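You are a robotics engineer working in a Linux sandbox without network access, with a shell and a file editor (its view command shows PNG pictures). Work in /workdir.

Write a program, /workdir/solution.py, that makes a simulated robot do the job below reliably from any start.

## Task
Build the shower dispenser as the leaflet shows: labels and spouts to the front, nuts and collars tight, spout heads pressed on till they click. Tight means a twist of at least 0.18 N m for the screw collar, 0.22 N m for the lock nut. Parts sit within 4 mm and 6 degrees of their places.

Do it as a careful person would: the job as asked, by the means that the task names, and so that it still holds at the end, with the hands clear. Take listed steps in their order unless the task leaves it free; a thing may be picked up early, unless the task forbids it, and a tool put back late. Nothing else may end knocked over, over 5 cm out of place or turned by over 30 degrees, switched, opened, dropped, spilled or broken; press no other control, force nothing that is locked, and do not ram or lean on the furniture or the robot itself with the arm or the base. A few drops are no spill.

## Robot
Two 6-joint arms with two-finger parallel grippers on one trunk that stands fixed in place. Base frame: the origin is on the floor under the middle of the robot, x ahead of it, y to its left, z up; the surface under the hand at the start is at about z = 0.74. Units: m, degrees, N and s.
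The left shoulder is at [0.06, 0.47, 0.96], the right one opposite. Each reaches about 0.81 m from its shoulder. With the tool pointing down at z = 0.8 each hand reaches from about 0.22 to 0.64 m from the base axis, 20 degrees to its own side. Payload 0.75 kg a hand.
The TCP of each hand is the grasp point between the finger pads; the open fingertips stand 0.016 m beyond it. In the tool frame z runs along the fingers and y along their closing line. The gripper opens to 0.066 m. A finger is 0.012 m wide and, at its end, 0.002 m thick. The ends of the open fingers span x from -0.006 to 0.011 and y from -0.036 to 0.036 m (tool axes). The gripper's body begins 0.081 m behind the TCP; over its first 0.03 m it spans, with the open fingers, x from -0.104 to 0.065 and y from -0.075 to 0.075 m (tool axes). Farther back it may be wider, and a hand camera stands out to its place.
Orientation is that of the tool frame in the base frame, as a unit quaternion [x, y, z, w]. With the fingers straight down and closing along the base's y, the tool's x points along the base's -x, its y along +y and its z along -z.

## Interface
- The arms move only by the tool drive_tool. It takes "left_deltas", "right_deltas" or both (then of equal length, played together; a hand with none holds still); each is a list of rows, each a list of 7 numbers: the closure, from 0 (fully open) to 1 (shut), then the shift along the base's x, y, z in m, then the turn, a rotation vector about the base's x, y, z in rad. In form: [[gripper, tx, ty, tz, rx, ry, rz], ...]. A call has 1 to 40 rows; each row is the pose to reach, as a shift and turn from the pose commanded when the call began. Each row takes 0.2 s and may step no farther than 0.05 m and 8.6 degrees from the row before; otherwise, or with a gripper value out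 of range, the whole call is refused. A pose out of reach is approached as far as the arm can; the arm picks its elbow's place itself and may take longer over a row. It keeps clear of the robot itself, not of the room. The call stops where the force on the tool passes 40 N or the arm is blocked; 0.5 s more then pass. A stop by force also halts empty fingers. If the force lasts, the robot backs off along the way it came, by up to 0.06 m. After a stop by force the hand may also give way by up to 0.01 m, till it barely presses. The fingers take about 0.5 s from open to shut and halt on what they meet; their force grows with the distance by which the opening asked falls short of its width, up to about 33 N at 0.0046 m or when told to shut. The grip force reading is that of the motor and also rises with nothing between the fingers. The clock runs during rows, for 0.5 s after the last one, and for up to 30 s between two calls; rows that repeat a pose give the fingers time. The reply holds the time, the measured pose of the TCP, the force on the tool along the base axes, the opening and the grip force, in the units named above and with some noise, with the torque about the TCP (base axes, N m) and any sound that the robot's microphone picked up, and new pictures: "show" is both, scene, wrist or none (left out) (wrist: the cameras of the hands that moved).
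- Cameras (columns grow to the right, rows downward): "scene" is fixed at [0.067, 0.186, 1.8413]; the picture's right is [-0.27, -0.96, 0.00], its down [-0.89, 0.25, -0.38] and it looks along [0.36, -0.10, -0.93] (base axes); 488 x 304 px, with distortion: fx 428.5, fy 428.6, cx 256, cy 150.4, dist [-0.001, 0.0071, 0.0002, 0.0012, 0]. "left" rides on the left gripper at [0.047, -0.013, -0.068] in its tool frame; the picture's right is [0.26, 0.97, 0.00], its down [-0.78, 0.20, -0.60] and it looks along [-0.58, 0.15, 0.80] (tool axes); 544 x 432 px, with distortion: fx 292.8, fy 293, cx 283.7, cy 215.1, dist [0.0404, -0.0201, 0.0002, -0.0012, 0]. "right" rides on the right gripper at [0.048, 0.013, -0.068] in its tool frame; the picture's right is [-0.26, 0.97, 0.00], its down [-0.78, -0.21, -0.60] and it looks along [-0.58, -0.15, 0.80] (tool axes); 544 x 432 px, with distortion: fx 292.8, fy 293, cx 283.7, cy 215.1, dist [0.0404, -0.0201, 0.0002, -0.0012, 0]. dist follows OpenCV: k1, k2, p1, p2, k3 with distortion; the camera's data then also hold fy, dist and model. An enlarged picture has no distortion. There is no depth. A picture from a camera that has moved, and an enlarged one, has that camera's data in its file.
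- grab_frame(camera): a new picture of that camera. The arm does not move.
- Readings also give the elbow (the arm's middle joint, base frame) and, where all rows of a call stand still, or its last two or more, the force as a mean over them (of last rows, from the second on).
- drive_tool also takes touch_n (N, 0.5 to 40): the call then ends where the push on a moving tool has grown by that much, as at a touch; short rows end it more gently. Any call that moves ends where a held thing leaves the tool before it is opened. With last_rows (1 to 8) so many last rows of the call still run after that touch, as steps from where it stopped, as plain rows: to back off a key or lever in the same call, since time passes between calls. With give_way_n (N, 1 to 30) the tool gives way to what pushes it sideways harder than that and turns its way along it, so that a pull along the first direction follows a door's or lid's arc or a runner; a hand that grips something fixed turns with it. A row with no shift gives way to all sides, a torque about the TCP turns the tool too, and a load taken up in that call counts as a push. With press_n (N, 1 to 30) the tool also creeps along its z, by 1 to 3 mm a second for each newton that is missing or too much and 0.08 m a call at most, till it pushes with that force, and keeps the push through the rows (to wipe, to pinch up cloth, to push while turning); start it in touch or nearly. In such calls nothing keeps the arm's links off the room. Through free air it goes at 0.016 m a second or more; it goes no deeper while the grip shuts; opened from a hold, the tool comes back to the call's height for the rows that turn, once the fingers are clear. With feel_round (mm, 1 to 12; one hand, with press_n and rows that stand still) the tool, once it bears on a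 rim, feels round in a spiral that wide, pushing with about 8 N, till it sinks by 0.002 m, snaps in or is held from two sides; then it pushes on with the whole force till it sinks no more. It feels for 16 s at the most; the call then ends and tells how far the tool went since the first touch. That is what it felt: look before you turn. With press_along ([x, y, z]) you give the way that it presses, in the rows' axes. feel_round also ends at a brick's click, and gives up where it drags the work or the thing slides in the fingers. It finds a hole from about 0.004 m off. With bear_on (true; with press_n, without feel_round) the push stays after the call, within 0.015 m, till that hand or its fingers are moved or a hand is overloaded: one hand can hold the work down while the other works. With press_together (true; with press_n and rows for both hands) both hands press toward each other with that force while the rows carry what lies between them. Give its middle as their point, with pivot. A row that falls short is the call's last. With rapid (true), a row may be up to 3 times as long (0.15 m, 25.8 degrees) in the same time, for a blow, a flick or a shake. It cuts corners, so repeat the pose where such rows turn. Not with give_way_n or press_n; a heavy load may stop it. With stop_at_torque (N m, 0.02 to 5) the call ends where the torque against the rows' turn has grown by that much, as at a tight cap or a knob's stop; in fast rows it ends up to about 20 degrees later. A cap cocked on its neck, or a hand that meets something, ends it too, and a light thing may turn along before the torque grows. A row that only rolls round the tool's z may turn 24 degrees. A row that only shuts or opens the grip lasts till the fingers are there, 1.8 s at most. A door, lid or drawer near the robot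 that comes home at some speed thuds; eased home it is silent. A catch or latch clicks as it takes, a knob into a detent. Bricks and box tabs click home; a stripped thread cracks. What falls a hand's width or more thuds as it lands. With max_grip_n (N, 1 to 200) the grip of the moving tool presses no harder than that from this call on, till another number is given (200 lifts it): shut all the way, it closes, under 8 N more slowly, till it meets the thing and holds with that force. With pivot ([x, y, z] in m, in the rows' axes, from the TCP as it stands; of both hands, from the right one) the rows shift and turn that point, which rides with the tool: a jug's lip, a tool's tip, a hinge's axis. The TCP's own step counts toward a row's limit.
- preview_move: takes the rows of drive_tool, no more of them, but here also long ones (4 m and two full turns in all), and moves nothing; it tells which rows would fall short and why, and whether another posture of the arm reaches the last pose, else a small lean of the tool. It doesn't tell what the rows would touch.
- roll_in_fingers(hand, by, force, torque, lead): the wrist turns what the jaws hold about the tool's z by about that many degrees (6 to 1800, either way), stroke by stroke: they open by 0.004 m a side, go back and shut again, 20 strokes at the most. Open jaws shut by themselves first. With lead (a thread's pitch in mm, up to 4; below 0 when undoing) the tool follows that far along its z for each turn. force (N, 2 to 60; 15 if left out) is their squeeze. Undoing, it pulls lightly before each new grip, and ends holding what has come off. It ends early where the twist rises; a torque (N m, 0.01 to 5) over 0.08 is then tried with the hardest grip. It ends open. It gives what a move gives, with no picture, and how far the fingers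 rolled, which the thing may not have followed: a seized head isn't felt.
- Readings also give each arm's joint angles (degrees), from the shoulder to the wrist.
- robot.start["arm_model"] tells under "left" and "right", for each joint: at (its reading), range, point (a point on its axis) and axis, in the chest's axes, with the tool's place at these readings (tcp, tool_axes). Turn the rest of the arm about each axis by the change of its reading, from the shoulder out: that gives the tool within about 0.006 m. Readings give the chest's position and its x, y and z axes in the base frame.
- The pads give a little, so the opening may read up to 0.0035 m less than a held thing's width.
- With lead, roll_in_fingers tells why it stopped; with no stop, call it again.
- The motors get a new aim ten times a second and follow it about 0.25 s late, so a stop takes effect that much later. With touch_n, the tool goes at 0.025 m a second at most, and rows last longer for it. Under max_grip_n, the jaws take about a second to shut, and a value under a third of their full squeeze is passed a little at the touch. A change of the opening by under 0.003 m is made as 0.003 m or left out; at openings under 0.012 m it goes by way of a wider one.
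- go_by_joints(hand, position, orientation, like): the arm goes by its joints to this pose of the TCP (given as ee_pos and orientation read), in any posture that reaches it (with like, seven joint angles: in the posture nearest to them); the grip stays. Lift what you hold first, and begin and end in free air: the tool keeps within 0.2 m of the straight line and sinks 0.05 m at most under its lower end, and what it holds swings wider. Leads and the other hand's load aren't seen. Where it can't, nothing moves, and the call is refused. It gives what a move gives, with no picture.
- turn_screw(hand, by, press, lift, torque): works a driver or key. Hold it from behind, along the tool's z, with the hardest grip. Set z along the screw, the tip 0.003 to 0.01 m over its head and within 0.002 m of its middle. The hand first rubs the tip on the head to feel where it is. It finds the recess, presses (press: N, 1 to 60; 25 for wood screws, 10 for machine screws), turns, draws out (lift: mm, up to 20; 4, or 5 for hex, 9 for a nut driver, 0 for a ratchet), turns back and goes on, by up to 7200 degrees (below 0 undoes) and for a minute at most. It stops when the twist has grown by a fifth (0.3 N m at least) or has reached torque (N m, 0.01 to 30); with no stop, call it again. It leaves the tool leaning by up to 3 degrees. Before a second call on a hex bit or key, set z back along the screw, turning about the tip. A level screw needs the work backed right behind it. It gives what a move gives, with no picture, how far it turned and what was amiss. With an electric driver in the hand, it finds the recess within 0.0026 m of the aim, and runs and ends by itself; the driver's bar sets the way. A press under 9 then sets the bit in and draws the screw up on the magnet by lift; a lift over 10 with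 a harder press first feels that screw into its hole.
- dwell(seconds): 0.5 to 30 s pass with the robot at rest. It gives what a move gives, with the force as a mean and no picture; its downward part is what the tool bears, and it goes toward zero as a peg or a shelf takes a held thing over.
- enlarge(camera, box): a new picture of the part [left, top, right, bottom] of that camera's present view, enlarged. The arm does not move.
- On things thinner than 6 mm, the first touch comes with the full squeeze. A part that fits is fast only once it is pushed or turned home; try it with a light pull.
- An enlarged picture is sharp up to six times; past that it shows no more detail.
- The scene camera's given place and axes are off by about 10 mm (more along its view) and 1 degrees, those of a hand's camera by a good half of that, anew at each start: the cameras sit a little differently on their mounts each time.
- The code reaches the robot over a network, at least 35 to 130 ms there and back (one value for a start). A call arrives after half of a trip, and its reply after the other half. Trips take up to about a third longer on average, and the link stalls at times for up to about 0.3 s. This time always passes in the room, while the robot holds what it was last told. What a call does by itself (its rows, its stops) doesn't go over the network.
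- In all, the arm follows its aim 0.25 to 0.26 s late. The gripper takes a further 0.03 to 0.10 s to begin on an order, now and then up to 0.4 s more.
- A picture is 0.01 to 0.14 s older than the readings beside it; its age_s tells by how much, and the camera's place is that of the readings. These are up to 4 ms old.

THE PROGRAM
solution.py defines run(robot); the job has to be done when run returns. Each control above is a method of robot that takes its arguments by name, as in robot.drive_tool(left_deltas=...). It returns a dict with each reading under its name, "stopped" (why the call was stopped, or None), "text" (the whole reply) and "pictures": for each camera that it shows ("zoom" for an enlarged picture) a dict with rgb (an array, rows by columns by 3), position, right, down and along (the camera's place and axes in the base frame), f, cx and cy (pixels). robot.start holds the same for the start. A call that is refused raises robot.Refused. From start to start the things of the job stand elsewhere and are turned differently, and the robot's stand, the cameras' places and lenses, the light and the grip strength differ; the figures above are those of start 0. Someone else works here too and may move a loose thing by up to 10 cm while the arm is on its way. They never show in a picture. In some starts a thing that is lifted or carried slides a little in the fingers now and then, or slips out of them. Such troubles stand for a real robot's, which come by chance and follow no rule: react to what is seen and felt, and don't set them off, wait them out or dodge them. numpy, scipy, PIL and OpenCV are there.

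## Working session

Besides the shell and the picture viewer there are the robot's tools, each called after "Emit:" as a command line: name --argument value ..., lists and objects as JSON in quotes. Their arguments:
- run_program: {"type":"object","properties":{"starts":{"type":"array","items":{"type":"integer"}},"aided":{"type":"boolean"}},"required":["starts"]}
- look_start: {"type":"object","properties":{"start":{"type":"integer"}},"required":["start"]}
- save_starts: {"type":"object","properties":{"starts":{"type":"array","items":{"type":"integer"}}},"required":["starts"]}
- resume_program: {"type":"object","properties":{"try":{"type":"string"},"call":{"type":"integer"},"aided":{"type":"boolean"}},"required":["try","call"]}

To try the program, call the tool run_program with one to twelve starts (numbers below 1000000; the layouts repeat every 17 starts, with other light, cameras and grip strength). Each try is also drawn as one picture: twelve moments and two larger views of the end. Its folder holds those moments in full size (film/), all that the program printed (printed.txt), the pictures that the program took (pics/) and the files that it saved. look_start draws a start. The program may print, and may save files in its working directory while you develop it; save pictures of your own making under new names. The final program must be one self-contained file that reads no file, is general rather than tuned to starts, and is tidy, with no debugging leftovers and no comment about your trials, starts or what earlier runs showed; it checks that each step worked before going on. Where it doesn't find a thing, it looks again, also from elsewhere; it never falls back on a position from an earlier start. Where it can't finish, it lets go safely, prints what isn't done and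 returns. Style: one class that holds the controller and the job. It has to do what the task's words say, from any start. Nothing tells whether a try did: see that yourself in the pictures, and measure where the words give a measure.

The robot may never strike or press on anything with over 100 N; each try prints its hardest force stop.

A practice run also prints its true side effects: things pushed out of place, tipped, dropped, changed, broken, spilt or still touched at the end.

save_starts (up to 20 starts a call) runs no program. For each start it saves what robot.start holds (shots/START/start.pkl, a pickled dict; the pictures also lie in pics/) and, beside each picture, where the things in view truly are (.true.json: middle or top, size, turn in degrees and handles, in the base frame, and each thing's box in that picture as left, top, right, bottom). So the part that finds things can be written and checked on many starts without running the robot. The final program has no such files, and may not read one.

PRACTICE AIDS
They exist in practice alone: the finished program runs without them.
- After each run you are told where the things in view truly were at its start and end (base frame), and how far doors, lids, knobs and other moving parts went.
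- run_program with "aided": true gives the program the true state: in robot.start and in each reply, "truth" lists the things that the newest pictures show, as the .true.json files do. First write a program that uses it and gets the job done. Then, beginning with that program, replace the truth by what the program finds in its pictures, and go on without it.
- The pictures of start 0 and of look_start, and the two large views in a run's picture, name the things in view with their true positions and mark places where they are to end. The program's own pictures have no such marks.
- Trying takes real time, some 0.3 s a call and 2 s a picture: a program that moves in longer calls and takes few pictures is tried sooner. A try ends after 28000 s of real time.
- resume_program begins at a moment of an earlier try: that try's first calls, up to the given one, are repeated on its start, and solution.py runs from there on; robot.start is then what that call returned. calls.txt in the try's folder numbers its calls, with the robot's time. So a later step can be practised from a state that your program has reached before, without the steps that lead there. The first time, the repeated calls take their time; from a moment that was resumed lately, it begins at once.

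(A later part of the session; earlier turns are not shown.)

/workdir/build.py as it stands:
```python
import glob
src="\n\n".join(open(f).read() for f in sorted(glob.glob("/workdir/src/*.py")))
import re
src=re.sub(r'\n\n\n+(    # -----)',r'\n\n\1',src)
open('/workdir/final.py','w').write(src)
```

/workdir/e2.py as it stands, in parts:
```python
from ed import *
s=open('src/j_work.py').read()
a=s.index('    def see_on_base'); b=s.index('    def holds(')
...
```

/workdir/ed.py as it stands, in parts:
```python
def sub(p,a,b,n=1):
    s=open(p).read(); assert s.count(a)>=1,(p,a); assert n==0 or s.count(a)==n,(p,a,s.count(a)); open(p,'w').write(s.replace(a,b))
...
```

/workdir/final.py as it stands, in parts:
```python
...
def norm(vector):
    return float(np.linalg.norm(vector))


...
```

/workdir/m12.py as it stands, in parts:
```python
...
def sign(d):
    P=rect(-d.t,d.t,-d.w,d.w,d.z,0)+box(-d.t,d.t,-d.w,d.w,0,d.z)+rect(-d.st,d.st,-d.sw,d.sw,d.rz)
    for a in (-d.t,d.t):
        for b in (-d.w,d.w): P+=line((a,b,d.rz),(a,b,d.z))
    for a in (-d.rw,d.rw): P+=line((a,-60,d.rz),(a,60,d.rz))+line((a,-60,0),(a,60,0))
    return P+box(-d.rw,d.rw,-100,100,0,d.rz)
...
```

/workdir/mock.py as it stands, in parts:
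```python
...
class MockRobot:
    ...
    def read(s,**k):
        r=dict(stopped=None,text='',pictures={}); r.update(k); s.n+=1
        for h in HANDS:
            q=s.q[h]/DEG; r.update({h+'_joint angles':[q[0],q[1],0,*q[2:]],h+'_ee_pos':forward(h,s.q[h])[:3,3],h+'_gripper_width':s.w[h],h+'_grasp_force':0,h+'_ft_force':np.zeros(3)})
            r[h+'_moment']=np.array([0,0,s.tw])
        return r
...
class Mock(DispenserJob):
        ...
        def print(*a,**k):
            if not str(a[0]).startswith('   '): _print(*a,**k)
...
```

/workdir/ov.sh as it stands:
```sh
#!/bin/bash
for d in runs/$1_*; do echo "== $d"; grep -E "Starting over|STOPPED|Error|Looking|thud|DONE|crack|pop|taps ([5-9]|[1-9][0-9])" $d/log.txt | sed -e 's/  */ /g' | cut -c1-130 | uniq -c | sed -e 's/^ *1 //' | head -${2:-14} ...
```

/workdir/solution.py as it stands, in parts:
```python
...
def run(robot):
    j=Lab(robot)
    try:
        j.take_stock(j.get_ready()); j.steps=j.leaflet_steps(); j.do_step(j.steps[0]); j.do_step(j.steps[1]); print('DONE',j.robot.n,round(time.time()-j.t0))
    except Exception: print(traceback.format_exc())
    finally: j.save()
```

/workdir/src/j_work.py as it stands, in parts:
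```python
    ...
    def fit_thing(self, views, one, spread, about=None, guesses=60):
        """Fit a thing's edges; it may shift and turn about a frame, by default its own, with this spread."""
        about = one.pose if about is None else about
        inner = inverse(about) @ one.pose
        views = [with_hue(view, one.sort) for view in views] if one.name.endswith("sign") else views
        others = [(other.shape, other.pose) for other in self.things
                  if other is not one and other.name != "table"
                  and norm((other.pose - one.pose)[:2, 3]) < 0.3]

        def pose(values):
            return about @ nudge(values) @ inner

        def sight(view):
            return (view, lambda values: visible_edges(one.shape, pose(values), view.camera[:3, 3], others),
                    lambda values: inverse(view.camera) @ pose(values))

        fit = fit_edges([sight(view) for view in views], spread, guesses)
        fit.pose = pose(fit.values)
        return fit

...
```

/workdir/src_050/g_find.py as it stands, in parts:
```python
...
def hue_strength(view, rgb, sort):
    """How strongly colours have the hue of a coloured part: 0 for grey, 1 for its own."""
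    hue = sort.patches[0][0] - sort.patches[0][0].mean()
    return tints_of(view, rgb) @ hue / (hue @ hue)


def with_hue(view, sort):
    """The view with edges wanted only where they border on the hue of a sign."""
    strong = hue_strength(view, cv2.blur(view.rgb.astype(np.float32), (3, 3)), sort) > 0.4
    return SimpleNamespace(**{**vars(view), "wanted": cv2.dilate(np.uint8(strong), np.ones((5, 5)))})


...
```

View /workdir/v/a.png

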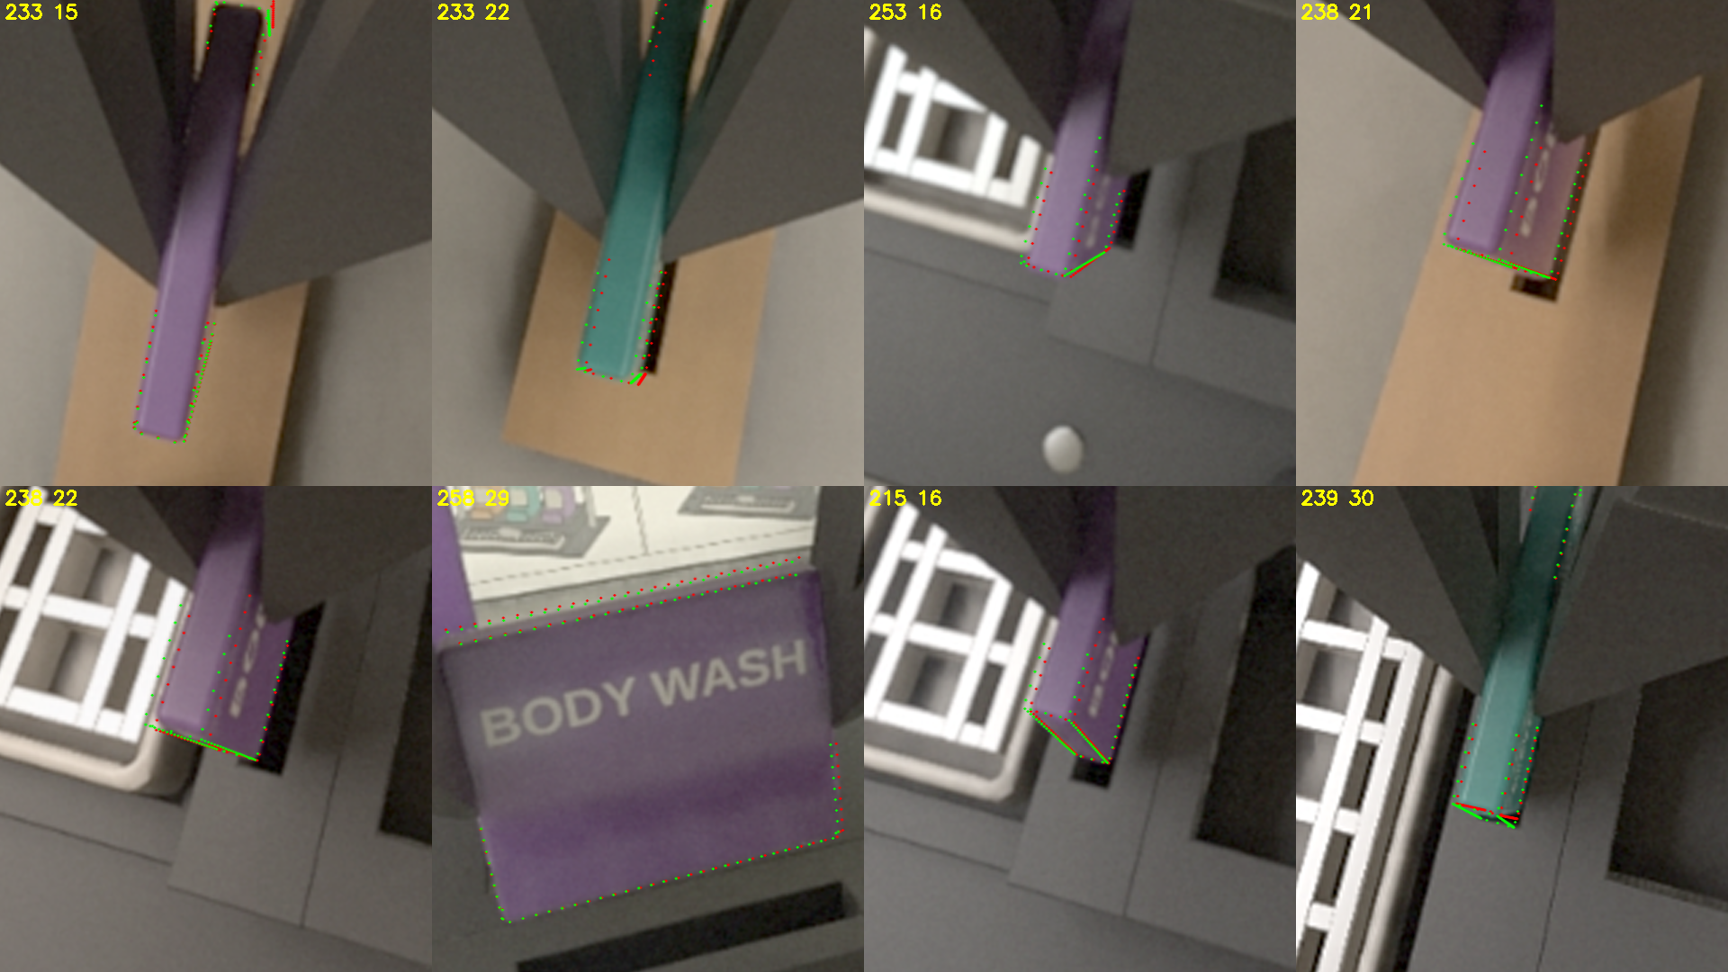

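```bash
cd /workdir; cat > e3.py <<'E'
from ed import *
sub('src/g_find.py','''def with_hue(view, sort):
    """The view with edges wanted only where they border on the hue of a sign."""
    strong = hue_strength(view, cv2.blur(view.rgb.astype(np.float32), (3, 3)), sort) > 0.4
    return SimpleNamespace(**{**vars(view), "wanted": cv2.dilate(np.uint8(strong), np.ones((5, 5)))})
''','''def with_hue(view, sign):
    """The view with edges wanted only where they border on the hue of a sign."""
    strong = hue_strength(view, cv2.blur(view.rgb.astype(np.float32), (3, 3)), sign.sort) > 0.4
    width = 1 + 2 * int(np.clip(1.5 * MM * view.focal[0] / norm((sign.pose - view.camera)[:3, 3]), 2, 4))
    return SimpleNamespace(**{**vars(view), "wanted": cv2.dilate(np.uint8(strong), np.ones((width, width)))})
''')
sub('src/j_work.py','with_hue(view, one.sort)','with_hue(view, one)')
E
python e3.py; sed -i 's/j.do_step(j.steps\[1\]);/j.do_step(j.steps[1]); j.do_step(j.steps[2]);/' solution.py; cat solution.py; python -c "exec(open('/workdir/devjob.py').read())"
```

```text
exec(open('/workdir/devjob.py').read())
import traceback
def run(robot):
    j=Lab(robot)
    try:
        j.take_stock(j.get_ready()); j.steps=j.leaflet_steps(); j.do_step(j.steps[0]); j.do_step(j.steps[1]); j.do_step(j.steps[2]); print('DONE',j.robot.n,round(time.time()-j.t0))
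    except Exception: print(traceback.format_exc())
    finally: j.save()
```

Emit:
run_program --starts '[255,242,250,254,275,257,256,244]' --aided true

```text
start 255: the program ran to its end; ended at 435 s after 236 calls; force stops 0; side effects: none; picture: runs/053_start255/film.png
truly, at the start (base frame, m): shampoo flask middle [0.588, 0.272, 0.805], turned -104.0 degrees; shampoo sign middle [0.489, 0.234, 0.761], turned -92.0 degrees; pump insert middle [0.506, -0.152, 0.824], turned -86.0 degrees; conditioner flask middle [0.513, 0.137, 0.805], turned -35.0 degrees; conditioner sign middle [0.495, 0.374, 0.761], turned -92.0 degrees; pump insert middle [0.51, -0.212, 0.824], turned -86.0 degrees; body wash flask middle [0.433, 0.513, 0.805], turned -67.0 degrees; body wash sign middle [0.492, 0.304, 0.761], turned -92.0 degrees; pump insert middle [0.514, -0.271, 0.824], turned -86.0 degrees; locking yoke middle [0.251, 0.011, 0.754], turned -93.0 degrees; drip pan middle [0.34, 0.317, 0.749], turned -92.0 degrees; drip grid middle [0.226, 0.327, 0.754], turned -77.0 degrees; screw collar middle [0.391, -0.139, 0.749], turned -87.0 degrees; spout head middle [0.311, -0.209, 0.751], turned -127.0 degrees; screw collar middle [0.4, -0.295, 0.749], turned -59.0 degrees; spout head middle [0.278, -0.281, 0.751], turned -98.0 degrees
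truly, at the end (base frame, m): shampoo flask middle [0.588, 0.272, 0.805], turned -104.0 degrees; shampoo sign middle [0.397, 0.101, 0.779], turned -90.0 degrees; pump insert middle [0.506, -0.152, 0.824], turned -86.0 degrees; conditioner flask middle [0.513, 0.137, 0.805], turned -35.0 degrees; pump insert middle [0.51, -0.212, 0.824], turned -86.0 degrees; body wash flask middle [0.433, 0.513, 0.805], turned -67.0 degrees; pump insert middle [0.514, -0.271, 0.824], turned -86.0 degrees; locking yoke middle [0.251, 0.011, 0.754], turned -93.0 degrees; drip pan middle [0.359, 0.029, 0.755], turned 90.0 degrees; drip grid middle [0.359, 0.027, 0.764], turned 90.0 degrees; screw collar middle [0.391, -0.139, 0.749], turned -87.0 degrees; spout head middle [0.311, -0.209, 0.751], turned -127.0 degrees; screw collar middle [0.4, -0.295, 0.749], turned -59.0 degrees; spout head middle [0.278, -0.281, 0.751], turned -98.0 degrees; screw collar middle [0.439, -0.235, 0.749], turned 167.0 degrees; spout head middle [0.31, -0.399, 0.751], turned -97.0 degrees

start 242: the program ran to its end; ended at 484 s after 261 calls; force stops 0; side effects: none; picture: runs/053_start242/film.png
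truly, at the start (base frame, m): shampoo flask middle [0.513, 0.26, 0.805], turned -91.0 degrees; shampoo sign middle [0.371, 0.35, 0.761], turned -92.0 degrees; pump insert middle [0.535, -0.146, 0.824], turned -90.0 degrees; conditioner flask middle [0.623, 0.495, 0.805], turned 82.0 degrees; conditioner sign middle [0.377, 0.49, 0.761], turned -92.0 degrees; pump insert middle [0.535, -0.206, 0.824], turned -90.0 degrees; body wash flask middle [0.477, 0.505, 0.805], turned 119.0 degrees; body wash sign middle [0.374, 0.42, 0.761], turned -92.0 degrees; pump insert middle [0.535, -0.266, 0.824], turned -90.0 degrees; locking yoke middle [0.236, 0.156, 0.754], turned -98.0 degrees; drip pan middle [0.313, 0.44, 0.749], turned -90.0 degrees; drip grid middle [0.245, 0.427, 0.754], turned -82.0 degrees; screw collar middle [0.455, -0.094, 0.749], turned -88.0 degrees; spout head middle [0.394, -0.039, 0.751], turned -92.0 degrees; screw collar middle [0.456, -0.187, 0.749], turned 6.0 degrees; spout head middle [0.222, -0.113, 0.751], turned -84.0 degrees
truly, at the end (base frame, m): shampoo flask middle [0.513, 0.26, 0.805], turned -91.0 degrees; shampoo sign middle [0.396, 0.202, 0.779], turned -90.0 degrees; conditioner flask middle [0.623, 0.495, 0.805], turned 82.0 degrees; conditioner sign middle [0.395, 0.131, 0.779], turned -90.0 degrees; pump insert middle [0.535, -0.206, 0.824], turned -90.0 degrees; body wash flask middle [0.477, 0.505, 0.805], turned 119.0 degrees; body wash sign middle [0.396, 0.058, 0.779], turned -90.0 degrees; pump insert middle [0.535, -0.266, 0.824], turned -90.0 degrees; locking yoke middle [0.236, 0.156, 0.754], turned -98.0 degrees; drip pan middle [0.358, 0.129, 0.755], turned 90.0 degrees; drip grid middle [0.358, 0.128,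 0.764], turned -90.0 degrees; screw collar middle [0.455, -0.094, 0.749], turned -88.0 degrees; spout head middle [0.394, -0.039, 0.751], turned -92.0 degrees; screw collar middle [0.456, -0.187, 0.749], turned 6.0 degrees; spout head middle [0.222, -0.113, 0.751], turned -84.0 degrees; screw collar middle [0.381, -0.138, 0.749], turned -83.0 degrees

start 250: the program ran to its end; ended at 490 s after 292 calls; force stops 0; side effects: none; picture: runs/053_start250/film.png
truly, at the start (base frame, m): shampoo flask middle [0.55, 0.357, 0.805], turned 45.0 degrees; shampoo sign middle [0.473, 0.314, 0.761], turned -88.0 degrees; pump insert middle [0.623, -0.253, 0.824], turned -101.0 degrees; conditioner flask middle [0.544, 0.259, 0.805], turned -21.0 degrees; conditioner sign middle [0.469, 0.454, 0.761], turned -88.0 degrees; pump insert middle [0.611, -0.312, 0.824], turned -101.0 degrees; body wash flask middle [0.7, 0.455, 0.805], turned -117.0 degrees; body wash sign middle [0.471, 0.384, 0.761], turned -88.0 degrees; pump insert middle [0.6, -0.371, 0.824], turned -101.0 degrees; locking yoke middle [0.384, 0.053, 0.754], turned -90.0 degrees; drip pan middle [0.412, 0.361, 0.749], turned -89.0 degrees; drip grid middle [0.333, 0.389, 0.754], turned -88.0 degrees; screw collar middle [0.572, -0.177, 0.749], turned -63.0 degrees; spout head middle [0.366, -0.212, 0.751], turned -89.0 degrees; screw collar middle [0.514, -0.268, 0.749], turned -58.0 degrees; spout head middle [0.433, -0.261, 0.751], turned -87.0 degrees
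truly, at the end (base frame, m): shampoo flask middle [0.55, 0.357, 0.805], turned 45.0 degrees; shampoo sign middle [0.496, 0.102, 0.779], turned 90.0 degrees; pump insert middle [0.623, -0.253, 0.824], turned -101.0 degrees; conditioner flask middle [0.544, 0.259, 0.805], turned -21.0 degrees; conditioner sign middle [0.497, 0.03, 0.779], turned -90.0 degrees; pump insert middle [0.611, -0.312, 0.824], turned -101.0 degrees; body wash flask middle [0.7, 0.455, 0.805], turned -117.0 degrees; body wash sign middle [0.496, -0.041, 0.779], turned -90.0 degrees; pump insert middle [0.6, -0.371, 0.824], turned -101.0 degrees; locking yoke middle [0.384, 0.053, 0.754], turned -90.0 degrees; drip pan middle [0.457, 0.03, 0.755], turned 90.0 degrees; drip grid middle [0.459, 0.029, 0.764], turned 90.0 degrees; screw collar middle [0.572, -0.177, 0.749], turned -63.0 degrees; spout head middle [0.366, -0.212, 0.751], turned -89.0 degrees; screw collar middle [0.514, -0.268, 0.749], turned -58.0 degrees; spout head middle [0.433, -0.261, 0.751], turned -87.0 degrees

start 254: the program ran to its end; ended at 463 s after 235 calls; force stops 0; side effects: none; picture: runs/053_start254/film.png
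truly, at the start (base frame, m): shampoo flask middle [0.68, 0.305, 0.805], turned 100.0 degrees; shampoo sign middle [0.437, 0.227, 0.761], turned -100.0 degrees; pump insert middle [0.536, -0.291, 0.824], turned -55.0 degrees; conditioner flask middle [0.598, 0.164, 0.805], turned 96.0 degrees; conditioner sign middle [0.461, 0.365, 0.761], turned -100.0 degrees; pump insert middle [0.57, -0.34, 0.824], turned -55.0 degrees; body wash flask middle [0.529, 0.418, 0.805], turned -67.0 degrees; body wash sign middle [0.449, 0.296, 0.761], turned -100.0 degrees; pump insert middle [0.605, -0.39, 0.824], turned -55.0 degrees; locking yoke middle [0.296, -0.037, 0.754], turned -100.0 degrees; drip pan middle [0.36, 0.246, 0.749], turned -85.0 degrees; drip grid middle [0.288, 0.26, 0.754], turned -91.0 degrees; screw collar middle [0.461, -0.2, 0.749], turned -118.0 degrees; spout head middle [0.354, -0.238, 0.751], turned -67.0 degrees; screw collar middle [0.45, -0.289, 0.749], turned -88.0 degrees; spout head middle [0.339, -0.315, 0.751], turned 63.0 degrees
truly, at the end (base frame, m): shampoo flask middle [0.68, 0.305, 0.805], turned 100.0 degrees; shampoo sign middle [0.446, 0.052, 0.779], turned 90.0 degrees; pump insert middle [0.536, -0.291, 0.824], turned -55.0 degrees; conditioner flask middle [0.598, 0.164, 0.805], turned 96.0 degrees; conditioner sign middle [0.446, -0.021, 0.779], turned 90.0 degrees; pump insert middle [0.57, -0.34, 0.824], turned -55.0 degrees; body wash flask middle [0.529, 0.418, 0.805], turned -67.0 degrees; body wash sign middle [0.446, -0.093, 0.779], turned 90.0 degrees; pump insert middle [0.605, -0.39, 0.824], turned -55.0 degrees; locking yoke middle [0.296, -0.037, 0.754], turned -100.0 degrees; drip pan middle [0.408, -0.021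, 0.755], turned 90.0 degrees; drip grid middle [0.409, -0.02, 0.764], turned 90.0 degrees; screw collar middle [0.461, -0.2, 0.749], turned -118.0 degrees; spout head middle [0.354, -0.238, 0.751], turned -67.0 degrees; screw collar middle [0.45, -0.289, 0.749], turned -88.0 degrees; spout head middle [0.339, -0.315, 0.751], turned 63.0 degrees

start 275: the program ran to its end; ended at 515 s after 293 calls; force stops 0; side effects: none; picture: runs/053_start275/film.png
truly, at the start (base frame, m): shampoo flask middle [0.548, 0.217, 0.805], turned -81.0 degrees; shampoo sign middle [0.483, 0.18, 0.761], turned -86.0 degrees; pump insert middle [0.606, -0.324, 0.824], turned -86.0 degrees; conditioner flask middle [0.661, -0.129, 0.805], turned -84.0 degrees; conditioner sign middle [0.473, 0.319, 0.761], turned -86.0 degrees; pump insert middle [0.61, -0.384, 0.824], turned -86.0 degrees; body wash flask middle [0.637, 0.058, 0.805], turned 18.0 degrees; body wash sign middle [0.478, 0.249, 0.761], turned -86.0 degrees; pump insert middle [0.615, -0.444, 0.824], turned -86.0 degrees; locking yoke middle [0.331, -0.107, 0.754], turned -93.0 degrees; drip pan middle [0.407, 0.247, 0.749], turned -90.0 degrees; drip grid middle [0.334, 0.237, 0.754], turned -86.0 degrees; screw collar middle [0.597, -0.19, 0.749], turned -100.0 degrees; spout head middle [0.423, -0.308, 0.751], turned -94.0 degrees; screw collar middle [0.528, -0.319, 0.749], turned 123.0 degrees; spout head middle [0.473, -0.388, 0.751], turned -175.0 degrees
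truly, at the end (base frame, m): shampoo flask middle [0.548, 0.217, 0.805], turned -81.0 degrees; shampoo sign middle [0.496, 0.002, 0.779], turned -90.0 degrees; pump insert middle [0.606, -0.324, 0.824], turned -86.0 degrees; conditioner flask middle [0.661, -0.129, 0.805], turned -84.0 degrees; conditioner sign middle [0.495, -0.07, 0.779], turned -90.0 degrees; pump insert middle [0.61, -0.384, 0.824], turned -86.0 degrees; body wash flask middle [0.637, 0.058, 0.805], turned 18.0 degrees; body wash sign middle [0.496, -0.141, 0.779], turned -90.0 degrees; pump insert middle [0.615, -0.444, 0.824], turned -86.0 degrees; locking yoke middle [0.331, -0.107, 0.754], turned -93.0 degrees; drip pan middle [0.458, -0.07, 0.755], turned 90.0 degrees; drip grid middle [0.458, -0.071, 0.764], turned 90.0 degrees; screw collar middle [0.389, -0.349, 0.749], turned -26.0 degrees; spout head middle [0.423, -0.308, 0.751], turned -94.0 degrees; screw collar middle [0.528, -0.319, 0.749], turned 123.0 degrees; spout head middle [0.473, -0.388, 0.751], turned -175.0 degrees

start 257: the program ran to its end; ended at 530 s after 269 calls; force stops 0; side effects: none; picture: runs/053_start257/film.png
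truly, at the start (base frame, m): shampoo flask middle [0.511, 0.132, 0.805], turned 69.0 degrees; shampoo sign middle [0.368, 0.259, 0.761], turned -86.0 degrees; pump insert middle [0.484, -0.16, 0.824], turned -96.0 degrees; conditioner flask middle [0.49, 0.211, 0.805], turned 0.0 degrees; conditioner sign middle [0.359, 0.399, 0.761], turned -86.0 degrees; pump insert middle [0.478, -0.219, 0.824], turned -96.0 degrees; body wash flask middle [0.509, 0.508, 0.805], turned 140.0 degrees; body wash sign middle [0.363, 0.329, 0.761], turned -86.0 degrees; pump insert middle [0.472, -0.279, 0.824], turned -96.0 degrees; locking yoke middle [0.261, 0.012, 0.754], turned -85.0 degrees; drip pan middle [0.271, 0.281, 0.749], turned -93.0 degrees; drip grid middle [0.207, 0.352, 0.754], turned -91.0 degrees; screw collar middle [0.379, -0.209, 0.749], turned -97.0 degrees; spout head middle [0.365, -0.158, 0.751], turned -90.0 degrees; screw collar middle [0.389, -0.278, 0.749], turned -6.0 degrees; spout head middle [0.289, -0.188, 0.751], turned -92.0 degrees
truly, at the end (base frame, m): shampoo flask middle [0.511, 0.132, 0.805], turned 69.0 degrees; shampoo sign middle [0.397, 0.102, 0.779], turned -90.0 degrees; pump insert middle [0.484, -0.16, 0.824], turned -96.0 degrees; conditioner flask middle [0.49, 0.211, 0.805], turned 0.0 degrees; conditioner sign middle [0.395, 0.031, 0.779], turned 90.0 degrees; pump insert middle [0.478, -0.219, 0.824], turned -96.0 degrees; body wash flask middle [0.509, 0.508, 0.805], turned 140.0 degrees; body wash sign middle [0.397, -0.043, 0.779], turned 90.0 degrees; pump insert middle [0.472, -0.279, 0.824], turned -96.0 degrees; locking yoke middle [0.261, 0.012, 0.754], turned -85.0 degrees; drip pan middle [0.359, 0.029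, 0.755], turned 90.0 degrees; drip grid middle [0.358, 0.032, 0.764], turned 90.0 degrees; screw collar middle [0.379, -0.209, 0.749], turned -97.0 degrees; spout head middle [0.365, -0.158, 0.751], turned -90.0 degrees; screw collar middle [0.389, -0.278, 0.749], turned -6.0 degrees; spout head middle [0.289, -0.188, 0.751], turned -92.0 degrees

start 256: the program ran to its end; ended at 588 s after 310 calls; force stops 0; side effects: none; picture: runs/053_start256/film.png
truly, at the start (base frame, m): shampoo flask middle [0.362, 0.068, 0.805], turned 87.0 degrees; shampoo sign middle [0.443, 0.12, 0.761], turned -90.0 degrees; pump insert middle [0.562, -0.366, 0.824], turned -85.0 degrees; conditioner flask middle [0.548, 0.096, 0.805], turned -109.0 degrees; conditioner sign middle [0.443, 0.26, 0.761], turned -90.0 degrees; pump insert middle [0.567, -0.426, 0.824], turned -85.0 degrees; body wash flask middle [0.564, -0.112, 0.805], turned 71.0 degrees; body wash sign middle [0.443, 0.19, 0.761], turned -90.0 degrees; pump insert middle [0.572, -0.486, 0.824], turned -85.0 degrees; locking yoke middle [0.292, -0.118, 0.754], turned -88.0 degrees; drip pan middle [0.353, 0.324, 0.749], turned -99.0 degrees; drip grid middle [0.269, 0.229, 0.754], turned -98.0 degrees; screw collar middle [0.581, -0.264, 0.749], turned -66.0 degrees; spout head middle [0.333, -0.342, 0.751], turned -108.0 degrees; screw collar middle [0.437, -0.363, 0.749], turned 94.0 degrees; spout head middle [0.327, -0.427, 0.751], turned 61.0 degrees
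truly, at the end (base frame, m): shampoo flask middle [0.362, 0.068, 0.805], turned 87.0 degrees; shampoo sign middle [0.446, -0.049, 0.779], turned -90.0 degrees; pump insert middle [0.562, -0.366, 0.824], turned -85.0 degrees; conditioner flask middle [0.548, 0.096, 0.805], turned -109.0 degrees; conditioner sign middle [0.446, -0.121, 0.779], turned 90.0 degrees; pump insert middle [0.567, -0.426, 0.824], turned -85.0 degrees; body wash flask middle [0.564, -0.112, 0.805], turned 71.0 degrees; body wash sign middle [0.447, -0.192, 0.779], turned 90.0 degrees; pump insert middle [0.572, -0.486, 0.824], turned -85.0 degrees; locking yoke middle [0.292, -0.118, 0.754], turned -88.0 degrees; drip pan middle [0.407, -0.119, 0.755], turned -90.0 degrees; drip grid middle [0.408, -0.12, 0.764], turned -89.0 degrees; screw collar middle [0.581, -0.264, 0.749], turned -66.0 degrees; spout head middle [0.333, -0.342, 0.751], turned -108.0 degrees; screw collar middle [0.437, -0.363, 0.749], turned 94.0 degrees; spout head middle [0.327, -0.427, 0.751], turned 61.0 degrees

start 244: the program ran to its end; ended at 456 s after 253 calls; force stops 0; side effects: none; picture: runs/053_start244/film.png
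truly, at the start (base frame, m): shampoo flask middle [0.586, 0.438, 0.805], turned 22.0 degrees; shampoo sign middle [0.399, 0.289, 0.761], turned -83.0 degrees; pump insert middle [0.503, -0.121, 0.824], turned -81.0 degrees; conditioner flask middle [0.53, 0.0, 0.805], turned 145.0 degrees; conditioner sign middle [0.382, 0.428, 0.761], turned -83.0 degrees; pump insert middle [0.512, -0.18, 0.824], turned -81.0 degrees; body wash flask middle [0.58, 0.577, 0.805], turned 94.0 degrees; body wash sign middle [0.39, 0.359, 0.761], turned -83.0 degrees; pump insert middle [0.521, -0.239, 0.824], turned -81.0 degrees; drip pan middle [0.289, 0.332, 0.749], turned -93.0 degrees; drip grid middle [0.219, 0.314, 0.754], turned -85.0 degrees; screw collar middle [0.397, -0.181, 0.749], turned -91.0 degrees; spout head middle [0.403, -0.098, 0.751], turned 113.0 degrees; screw collar middle [0.384, -0.234, 0.749], turned -5.0 degrees; spout head middle [0.272, -0.226, 0.751], turned -116.0 degrees; screw collar middle [0.516, -0.32, 0.749], turned -74.0 degrees
truly, at the end (base frame, m): shampoo flask middle [0.586, 0.438, 0.805], turned 22.0 degrees; shampoo sign middle [0.396, 0.152, 0.779], turned 90.0 degrees; pump insert middle [0.503, -0.121, 0.824], turned -81.0 degrees; conditioner flask middle [0.53, 0.0, 0.805], turned 145.0 degrees; conditioner sign middle [0.395, 0.08, 0.779], turned -90.0 degrees; pump insert middle [0.512, -0.18, 0.824], turned -81.0 degrees; body wash flask middle [0.58, 0.577, 0.805], turned 94.0 degrees; body wash sign middle [0.397, 0.007, 0.779], turned 90.0 degrees; pump insert middle [0.521, -0.239, 0.824], turned -81.0 degrees; locking yoke middle [0.242, 0.02, 0.754], turned -96.0 degrees; drip pan middle [0.358, 0.079, 0.755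], turned 90.0 degrees; drip grid middle [0.358, 0.08, 0.764], turned -90.0 degrees; screw collar middle [0.397, -0.181, 0.749], turned -91.0 degrees; spout head middle [0.403, -0.098, 0.751], turned 113.0 degrees; screw collar middle [0.384, -0.234, 0.749], turned -5.0 degrees; spout head middle [0.425, -0.317, 0.751], turned -152.0 degrees
```

```bash
cd /workdir; ./ov.sh 053; for d in runs/053_*; do echo "== $d"; python - "$d" <<'E'
import sys,re
txt=open(sys.argv[1]+'/log.txt').read().split('== MARK')
for b in txt:
    if 'CARRY drip pan' in b:
        L=b.splitlines()
        for l in L:
            if re.search('TAP|ONBASE',l): print(re.sub(r' +',' ',l).replace('true-est','TE')[:120])
        print('   shares',[re.search(r'share (\S+)',l).group(1) for l in L if 'share' in l][-8:])
E
done; grep -h "INSERTED.*sign" runs/053_*/log.txt | awk '{print $NF}' | tr '\n' ' '
```

```text
== runs/053_start242
DONE 261 989
== runs/053_start244
DONE 253 986
== runs/053_start250
Starting over: the fingers missed the drip pan.
 INSERTED body wash sign taps 7
DONE 292 1023
== runs/053_start254
DONE 235 1013
== runs/053_start255
DONE 236 957
== runs/053_start256
 STOPPED stopped in row 6 (left hand): the held thing left the tool; the commanded pose is now the measured one
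Starting over: the left arm was stopped on its way.
DONE 310 1176
== runs/053_start257
 INSERTED conditioner sign taps 6
DONE 269 1127
== runs/053_start275
DONE 293 1150
== runs/053_start242
 TAP 1 stuck 1.7 at [ 1.39 -1.79 0.26 -0.85 -179.99] TE [-0.3 0.5 1.3] yaw 0 tilt 2
 TAP 2 stuck 2.0 at [ 1.48 -1.14 0.16 -0.31 -179.85] TE [-0.4 -0.1 1. ] yaw 0 tilt 2
 TAP 3 stuck -0.3 at [ 0.67 0.67 0.37 -0.01 -179.73] TE [0.4 0.1 0.3] yaw 0 tilt 0
 ONBASE [-0.09 -0.61 0.09 -0.03 0.07 0.15] TE [ 1.2 0.4 -0.1] yaw 0 tilt 0
   shares ['0.70', '0.70', '0.68', '0.39', '0.50', '0.50', '0.57', '0.56']
== runs/053_start244
 TAP 1 stuck -0.6 at [ 0.83 -0.52 -0.25 0.17 179.83] TE [ 2. -0.6 0.6] yaw 0 tilt 0
 ONBASE [-0.3 -0.45 -0.06 -0.01 0.18 -0.1 ] TE [ 2.1 -1.7 0.1] yaw 0 tilt 0
   shares ['0.79', '0.83', '0.79', '0.34', '0.51', '0.56', '0.67', '0.60']
== runs/053_start250
   shares ['0.67', '0.96', '0.87']
 TAP 1 stuck 0.2 at [ 0.21 -1.32 0.31 -0.18 -179.92] TE [-3.4 -5.4 -0.2] yaw 0 tilt 0
 ONBASE [-1.48 0.01 -0.07 -0. 0.08 -0.08] TE [-2.8 -5.7 0.1] yaw 0 tilt 0
   shares ['0.73', '0.78', '0.70', '0.52', '0.56', '0.53', '0.64', '0.55']
== runs/053_start254
 TAP 1 stuck 0.4 at [ 0.32 -0.08 -0.04 0.21 179.94] TE [ 0.7 -3.5 -0.4] yaw 0 tilt 0
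 ONBASE [-0.68 -0.84 -0.05 0. 0.1 0.05] TE [ 1.6 -2.7 0. ] yaw 0 tilt 0
   shares ['0.68', '0.77', '0.63', '0.35', '0.50', '0.54', '0.53', '0.57']
== runs/053_start255
 TAP 1 stuck 0.5 at [ 0.37 -1.5 -0.16 0.45 179.92] TE [4.9 0.1 0.5] yaw 0 tilt 0
 ONBASE [ 0.21 -0.15 -0.07 -0.01 0.2 0.06] TE [ 5. -0.2 0.1] yaw 0 tilt 0
   shares ['0.70', '0.78', '0.77', '0.51', '0.50', '0.59', '0.61', '0.56']
== runs/053_start256
 TAP 1 stuck 0.4 at [ 0.84 -0.71 -0.14 -0.18 -0.24] TE [4.8 0. 0.6] yaw 0 tilt 0
 ONBASE [ 0.61 1.13 0.06 -0.01 -0.06 -0.07] TE [ 6. 0.2 -0.1] yaw 0 tilt 0
   shares ['0.74', '0.77', '0.62', '0.44', '0.47', '0.50', '0.53', '0.53']
== runs/053_start257
 TAP 1 stuck 0.4 at [ 1.02 -1.93 -0.23 0.66 179.86] TE [ 1.1 -3.2 -0.4] yaw 0 tilt 0
 ONBASE [ 0.14 -0.64 0.08 -0.01 -0.18 0.29] TE [ 2. -5.5 -0.1] yaw -1 tilt 0
   shares ['0.80', '0.76', '0.56', '0.38', '0.45', '0.49', '0.51', '0.50']
== runs/053_start275
 TAP 1 stuck 0.4 at [ -0.44 0.2 0.1 -0.06 -179.87] TE [-1.2 -3.6 0.6] yaw 0 tilt 0
 ONBASE [-0.61 -0.08 0.01 -0. -0.02 0.34] TE [-0. -3.3 -0. ] yaw 0 tilt 0
   shares ['0.83', '0.75', '0.70', '0.40', '0.58', '0.60', '0.66', '0.63']
2 2 2 1 2 3 7 1 1 1 1 1 2 1 1 1 1 1 2 1 1 6 1 1 1 1 1 1 
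```

```bash
cd /workdir; python build.py; wc -l final.py; awk 'length>120{print FILENAME": "FNR": "length}' final.py; python - <<'E'
import ast,re,collections
src=open('/workdir/final.py').read(); t=ast.parse(src)
names=collections.Counter(re.findall(r'\b\w+\b',src))
for n in ast.walk(t):
    if isinstance(n,(ast.FunctionDef,ast.ClassDef)) and names[n.name]<2: print('unused def',n.name)
    if isinstance(n,ast.FunctionDef):
        body=[x.id for x in ast.walk(n) if isinstance(x,ast.Name)]
        for a in n.args.args:
            if a.arg not in body and a.arg!='self': print('unused arg',n.name,a.arg)
        st={x.id for x in ast.walk(n) if isinstance(x,ast.Name) and isinstance(x.ctx,ast.Store)}; ld={x.id for x in ast.walk(n) if isinstance(x,ast.Name) and isinstance(x.ctx,ast.Load)}
        for v in st-ld-{'_'}: print('unused local',n.name,v)
for n in t.body:
    if isinstance(n,ast.Assign):
        for x in ast.walk(n.targets[0]):
            if isinstance(x,ast.Name) and names[x.id]<2: print('unused const',x.id)
print([n.name for n in t.body if isinstance(n,ast.ClassDef)])
E
grep -n "#" final.py | grep -v "# -----" | cut -c1-150; grep -n "open(\|pickle\|truth\|glob" final.py; sed -n 1,30p final.py
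```

```text
2166 final.py
unused def __init__
['DispenserJob']
104:# A shape is a list of pieces in millimetres: edges that a body shows and solids that hide edges.
544:# Every part stands on z = 0 with its front toward -x.
684:# A tint is the logarithm of red, green and blue against the table's.
"""Build the shower dispenser of the leaflet with two soft arms and their hand cameras."""

import contextlib
import itertools
from types import SimpleNamespace

import cv2
import numpy as np

MM = 1e-3
DEG = np.pi / 180
UP = np.array([0.0, 0.0, 1.0])
TABLE = 0.74
HANDS = ("left", "right")
FULL_OPENING = 0.066


# ---------------------------------------------------------------- rigid motions

def turn(vector):
    return cv2.Rodrigues(np.asarray(vector, float))[0]


def turn_y(angle):
    c, s = np.cos(angle), np.sin(angle)
    return np.array([[c, 0, s], [0, 1, 0], [-s, 0, c]])


def turn_z(angle):
    c, s = np.cos(angle), np.sin(angle)
```

```bash
cd /workdir; cat src/k_screw.py; sed -n 1,94p src/i_move.py; sed -n 144,260p src/i_move.py
```

```text
    # ------------------------------------------------------------ screwing

    def stroke_options(self, part, place):
        """For each hand and lean, the best arc to turn a part through at this place: cost, start, opening, span."""
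        way, options, step, count = part.sort.grips[0], {}, 7.5, 48
        opening = gape(way, NARROW_SLACK)
        others = [one for one in self.things if one is not part and is_near(one, place.pose)]
        for hand, lean in itertools.product(HANDS, LEANS):
            rolls, costs = [], []
            for index in range(count):
                pose = place.pose @ grasp_pose(way, -step * index, lean)
                joints = self.joints_for(hand, pose)
                cost = (strain(joints) + strain(self.joints_for(hand, shifted(pose, (place.depth + HOVER) * UP)))) / 2
                if cost < np.inf:
                    balls = arm_balls(hand, self.true_joints(hand, joints), opening)
                    cost += (crowding(balls + (0, 0, 0, 3 * MM), others)
                             + crowding(balls, [thing(part.name, part.shape, place.pose)])) / 2
                costs.append(cost)
                rolls.append(0 if joints is None else joints[5])
            for first, steps in itertools.product(range(count), range(4, 21, 2)):
                arc = np.arange(first, first + steps + 1) % count
                cost = np.take(costs, arc).mean() + (lean / 45) ** 2 + 240 / (step * steps)
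                smooth = abs(np.diff(np.take(rolls, arc))).max() < 30 * DEG
                if smooth and cost < options.get((hand, 0, lean, 0), (np.inf,))[0]:
                    options[hand, 0, lean, 0] = (cost, 360 - step * first, opening, step * steps)
        return options

    def twist(self, hand, pose, grasp, start, end, **options):
        """Turn the hand about a part's axis, in degrees, as far as it reaches; gives the azimuth that it got to."""
        path = [self.joints[hand]]
        for azimuth in np.linspace(start, end, 2 + int(abs(end - start) / 6.5))[1:]:
            joints = self.joints_for(hand, pose @ frame(axes=turn_z(azimuth * DEG)) @ grasp, path[-1])
            path += [] if joints is None else [joints]
        stopped = self.drive({hand: path[1:] + path[-1:]}, free=self.closures[hand] < 1, **options)["stopped"]
        if stopped and "torque" not in stopped:
            raise RuntimeError("the %s hand was stopped in a turn" % hand)
        middle = (start + end) / 2
        return middle + wrap(yaw_of(inverse(pose) @ self.tool(hand) @ inverse(grasp)) / DEG - middle, 360)

    def torque(self, hand):
        """The wrist's torque against tightening."""
        axis = self.tool(hand)[:3, 2]
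        return np.dot(self.reply[hand + "_moment"], axis) / axis[2]

    def screw_on(self, leg, seat):
        """Start a held part on its thread, then turn it down stroke by stroke till the wrist feels it tight."""
        part, hand, way, rise, start = leg.part, leg.hand, leg.way, leg.place.rise, leg.end_azimuth
        grasp, thread = grasp_pose(way, 0, leg.lean), part.sort.thread
        azimuth, height = start, (part.pose - seat)[2, 3]
        if self.loads[hand]:
            held = frame(axes=turn_z(-leg.azimuth * DEG)) @ inverse(self.loads[hand].hold)
            self.loads[hand], height = None, rise
            azimuth = self.twist(hand, shifted(seat, (rise - 3 * MM) * UP), held, start, start - leg.span)
        idle, best, seated, turned = [], 0.0, 0, 0.0
        while turned < 1.6 * thread.turns + 2 and seated < 8:
            turned += max(start - azimuth, 20) / 360
            part.pose = pose = shifted(seat, max(0.0, height - rise * turned / thread.turns) * UP)
            self.set_fingers({hand: gape(way, NARROW_SLACK)}, max_grip_n=200)
            self.twist(hand, pose, grasp, azimuth, start)
            self.steady(hand, pose @ grasp_pose(way, start, leg.lean), way.pads, (1.2 if seated else 2) * MM, 3)
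            self.set_fingers({hand: 0}, max_grip_n=200 if seated else 16)
            if self.opening(hand) < least_width(way):
                raise RuntimeError("the fingers missed the %s" % part.name)
            if seated:
                twists = [0.0]
                for aim in start - np.arange(4, min(leg.span, 60) + 1, 4):
                    azimuth = self.twist(hand, pose, grasp, aim + 4, aim)
                    twists.append(self.torque(hand) - np.median(idle or [0.2]))
                    if twists[-1] > thread.aim and twists[-2] > thread.enough or self.opening(hand) < least_width(way):
                        break
                held_twist = np.minimum(twists[1:], twists[:-1]).max()
                if held_twist > thread.enough and (max(twists) > thread.aim or best > thread.enough):
                    return
                best, seated = held_twist, seated + 1 if max(twists) > 0.12 else 0
            else:
                azimuth = self.twist(hand, pose, grasp, start, start - leg.span, stop_at_torque=0.12)
                seated = 1 if self.reply["stopped"] else 0
                idle += [] if seated else [self.torque(hand)]
        raise RuntimeError("the %s does not come tight" % part.name)
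    # ------------------------------------------------------------ finding a way

    def obstacles(self, hand):
        load = self.loads[hand]
        return [one for one in self.things + self.unknown if not load or one is not load.part]

    def room(self, hand, joints):
        """The least room that the arm and its load have at these readings."""
        load = self.loads[hand]
        balls = arm_balls(hand, self.true_joints(hand, joints), load.width if load else self.opening(hand))
        if load:
            outline = shape_balls(load.part.shape, self.tool(hand, joints) @ load.hold)
            balls = np.r_[balls, outline, (outline - (PLATFORM_DOUBT, 0, 0, 0))[outline[:, 0] < 0.21]]
        return clearances(balls, self.obstacles(hand)).min()

    def stretch(self, hand, start, end):
        """Readings from start to end; a load stays upright on the way. None where that cannot be."""
        if not self.loads[hand]:
            return joint_path(hand, start, end)
        first, last = self.tool(hand, start), self.tool(hand, end)
        wrists = [apply(pose, (0, 0, -TOOL_LENGTH)) for pose in (first, last)]
        yaw = yaw_of(last @ inverse(first))
        rest = rotvec(turn_z(-yaw) @ (last @ inverse(first))[:3, :3])
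        for swing in (yaw, yaw - np.sign(yaw) * 2 * np.pi):
            length = max(norm(wrists[1] - wrists[0]) + 0.15 * abs(swing), 0.3 * (abs(swing) + norm(rest)))
            count, path = 1 + int(length / 0.028), [start]
            for share in np.arange(1, count + 1) / count:
                axes = turn_z(share * swing) @ turn(share * rest) @ first[:3, :3]
                wrist = wrists[0] + share * (wrists[1] - wrists[0])
                joints = self.joints_for(hand, frame(wrist + TOOL_LENGTH * axes[:, 2], axes), path[-1])
                if joints is None or abs(joints - path[-1]).max() > 20 * DEG:
                    break
                path.append(joints)
            if len(path) > count and abs(path[-1] - end).max() < 2 * DEG:
                return path[1:-1] + [end]
        return None

    def lifted(self, hand, joints, height, aside=(0, 0, 0), yaw=0.0):
        """The readings with the tool raised to a height, drawn toward the shoulder where it must be."""
        pose = self.tool(hand, joints)
        pose = frame(pose[:3, 3] + aside + max(0.0, height - pose[2, 3]) * UP, turn_z(yaw) @ pose[:3, :3])
        inward = unit((shoulder_of(hand) - pose[:3, 3]) * (1, 1, 0))
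        for pull in np.arange(0, 0.2, 0.01):
            found = self.joints_for(hand, shifted(pose, pull * inward), joints)
            if found is not None and found[2] > 24 * DEG:
                return found
        return None

    def route(self, hand, start, goal, margins=(0.02, 0.012, 0.006), tries=150):
        """A path of readings that keeps clear of everything, by the first margin that it can; None if there is none."""
        ends = [(self.tool(hand, joints), self.room(hand, joints)) for joints in (start, goal)]

        def is_clear(joints, margin):
            pose = self.tool(hand, joints)
            aways = [(norm((pose - end)[:3, 3]) + 0.05 * norm((pose - end)[:3, :3]), room) for end, room in ends]
            return self.room(hand, joints) > min([margin] + [room - 2 * MM + 6 * margin * away for away, room in aways])

        def detours():
            yield []
            for height in np.arange(min(end[2, 3] for end, _ in ends) + 0.04, 1.16, 0.04):
                yield [self.lifted(hand, joints, height) for joints in (start, goal)]
            for _ in range(tries):
                height, aside = self.random.uniform(0.9, 1.2), self.random.normal(0, (0.07, 0.1, 0))
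                middle = self.lifted(hand, (start, goal)[self.random.integers(2)], height, aside, self.random.normal())
                raised = [self.lifted(hand, joints, self.random.uniform(height - 0.15, height))
                          for joints in (start, goal)]
                if self.random.random() < 0.4:
                    back = unit(self.random.normal(-ends[0][0][:3, 2], self.random.uniform(0, 1.5)))
                    drawn_back = shifted(ends[0][0], self.random.uniform(0.03, 0.12) * back)
                    raised[0] = self.joints_for(hand, drawn_back, start)
                yield [raised[0], middle, raised[1]]

        for margin, stops in ((margin, stops) for margin in margins for stops in detours()):
            if any(stop is None for stop in stops) or not all(is_clear(stop, margin) for stop in stops):
                continue
            corners = [start] + stops + [goal]
            pieces = [self.stretch(hand, *pair) for pair in zip(corners, corners[1:])]
            if None in pieces:
                continue
            path = [joints for piece in pieces for joints in piece + piece[-1:]]
            if all(is_clear(joints, margin) and is_clear((joints + before) / 2, margin)
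                   for before, joints in zip([start] + path, path)):
                return path
        return None

    def travel(self, hand, goal):
        """Go round everything to a pose or to joint readings."""
        goal = self.joints_for(hand, goal) if goal.ndim == 2 else goal
        path = None if goal is None else self.route(hand, self.joints[hand], goal)
        if path is None:
            raise RuntimeError("no clear way for the %s arm" % hand)
        if self.drive({hand: path})["stopped"]:
            raise RuntimeError("the %s arm was stopped on its way" % hand)

                    cost += strain(steps[-1]) / (1 if quick else 3)
                    if cost >= bound:
                        break
                for joints in steps:
                    if not quick and cost < bound:
                        balls = arm_balls(hand, self.true_joints(hand, joints), gape(way, slack))
                        cost += crowding(balls, near, 4 * MM * canted) / 2
                        if pose[0, 3] < 0.34:
                            aimed = arm_balls(hand, joints - slackness(hand, joints)[0], gape(way, slack))
                            cost += crowding(aimed, [self.platform]) / 4
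                if cost < bound:
                    options[key] = (cost, azimuth, gape(way, slack))
        return options

    def table_rests(self, part, stance=np.eye(4)):
        """Free places on the table where a part can be set down for another grasp."""
        others = [one for one in self.things if one is not part and one.name != "table"]
        rests = []
        for _ in range(1500):
            x, y = self.base[:2, 3] + self.random.uniform((-0.22, -0.42), (0.1, 0.42))
            pose = flat(x, y, self.random.uniform(-np.pi, np.pi)) @ stance
            if x > 0.22 and clearances(shape_balls(part.shape, pose), others).min() > 0.02:
                rests.append(berth(pose))
        return rests[:160]

    def has_way(self, leg):
        """Whether the part can be carried as the leg plans it."""
        hand, way = leg.hand, leg.way
        ends = [shifted(place.pose @ grasp_pose(way, azimuth, leg.lean), (place.depth + HOVER) * UP)
                for place, azimuth in ((leg.part, leg.azimuth), (leg.place, leg.end_azimuth))]
        ends = [self.joints_for(hand, pose) for pose in ends]
        hold = inverse(grasp_pose(way, leg.azimuth, leg.lean))
        self.loads[hand] = SimpleNamespace(part=leg.part, width=way.width, hold=hold)
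        path = all(end is not None for end in ends) and self.route(hand, *ends, (0.012,), 15)
        self.loads[hand] = None
        return bool(path)

    def plan_leg(self, part, goal, rests=None):
        """The next carry that brings a part toward its goal: straight there, or to a rest on the way.

        Its cost is endless where there is none.
        """
        def legs_between(starts, ends, place):
            return [SimpleNamespace(cost=starts[key][0] + ends[key][0] + mistrust(key, part.failures),
                                    key=key, part=part, hand=key[0], way=part.sort.grips[key[1]], lean=key[2],
                                    azimuth=starts[key][1], gape=starts[key][2], place=place, final=place is goal,
                                    end_azimuth=ends[key][1], span=ends[key][-1])
                    for key in starts if key in ends]

        def relays(rest, quick):
            options = self.grasp_options(part, rest, WIDE_SLACK, starts.keys() | ends.keys(), quick)
            away = norm((rest.pose - goal.pose)[:2, 3])
            onward = min(cheapest(legs_between(options, ends, goal)).cost, 40 + 50 * away)
            legs = legs_between(starts, options, rest)
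            for leg in legs:
                leg.cost += RELAY_COST + onward
            return legs

        def first_with_way(legs):
            return next(filter(self.has_way, sorted(legs, key=lambda leg: leg.cost)[:10]), cheapest([]))

        screwed = part.sort.thread and goal.rise
        ends = self.stroke_options(part, goal) if screwed else self.grasp_options(part, goal, NARROW_SLACK)
        if screwed and is_started(part, goal):
            return cheapest(legs_between(ends, ends, goal))
        starts = self.grasp_options(part, part, WIDE_SLACK)
        for key, (cost, *rest) in self.grasp_options(part, part, NARROW_SLACK).items():
            starts.setdefault(key, (cost + 2, *rest))
        starts = starts or self.grasp_options(part, part, NARROW_SLACK, canted=True)
        direct = first_with_way(legs_between(starts, ends, goal))
        if not starts or not ends or direct.cost < RELAY_COST + 2:
            return direct
        rests = self.table_rests(part) if rests is None else rests
        if is_lying(part.pose):
            stance = min(part.sort.stances, key=lambda stance: abs(tilt_of(stance) - tilt_of(part.pose)))
            rests = rests + self.table_rests(part, frame(stance[2, 3] * UP, part.pose[:3, :3]))
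        rests = sorted(rests, key=lambda rest: cheapest(relays(rest, True)).cost)
        return cheapest([direct, first_with_way([leg for rest in rests[:12] for leg in relays(rest, False)])])
```

```bash
cd /workdir; cp final.py solution.py; cp final.py final_054.py; rm -rf src_054; cp -r src src_054; python -c "import solution; print(solution.run)"; ls runs | grep -E "start3[0-9][0-9]"
```

```text
<function run at 0x7f63be71a840>
```

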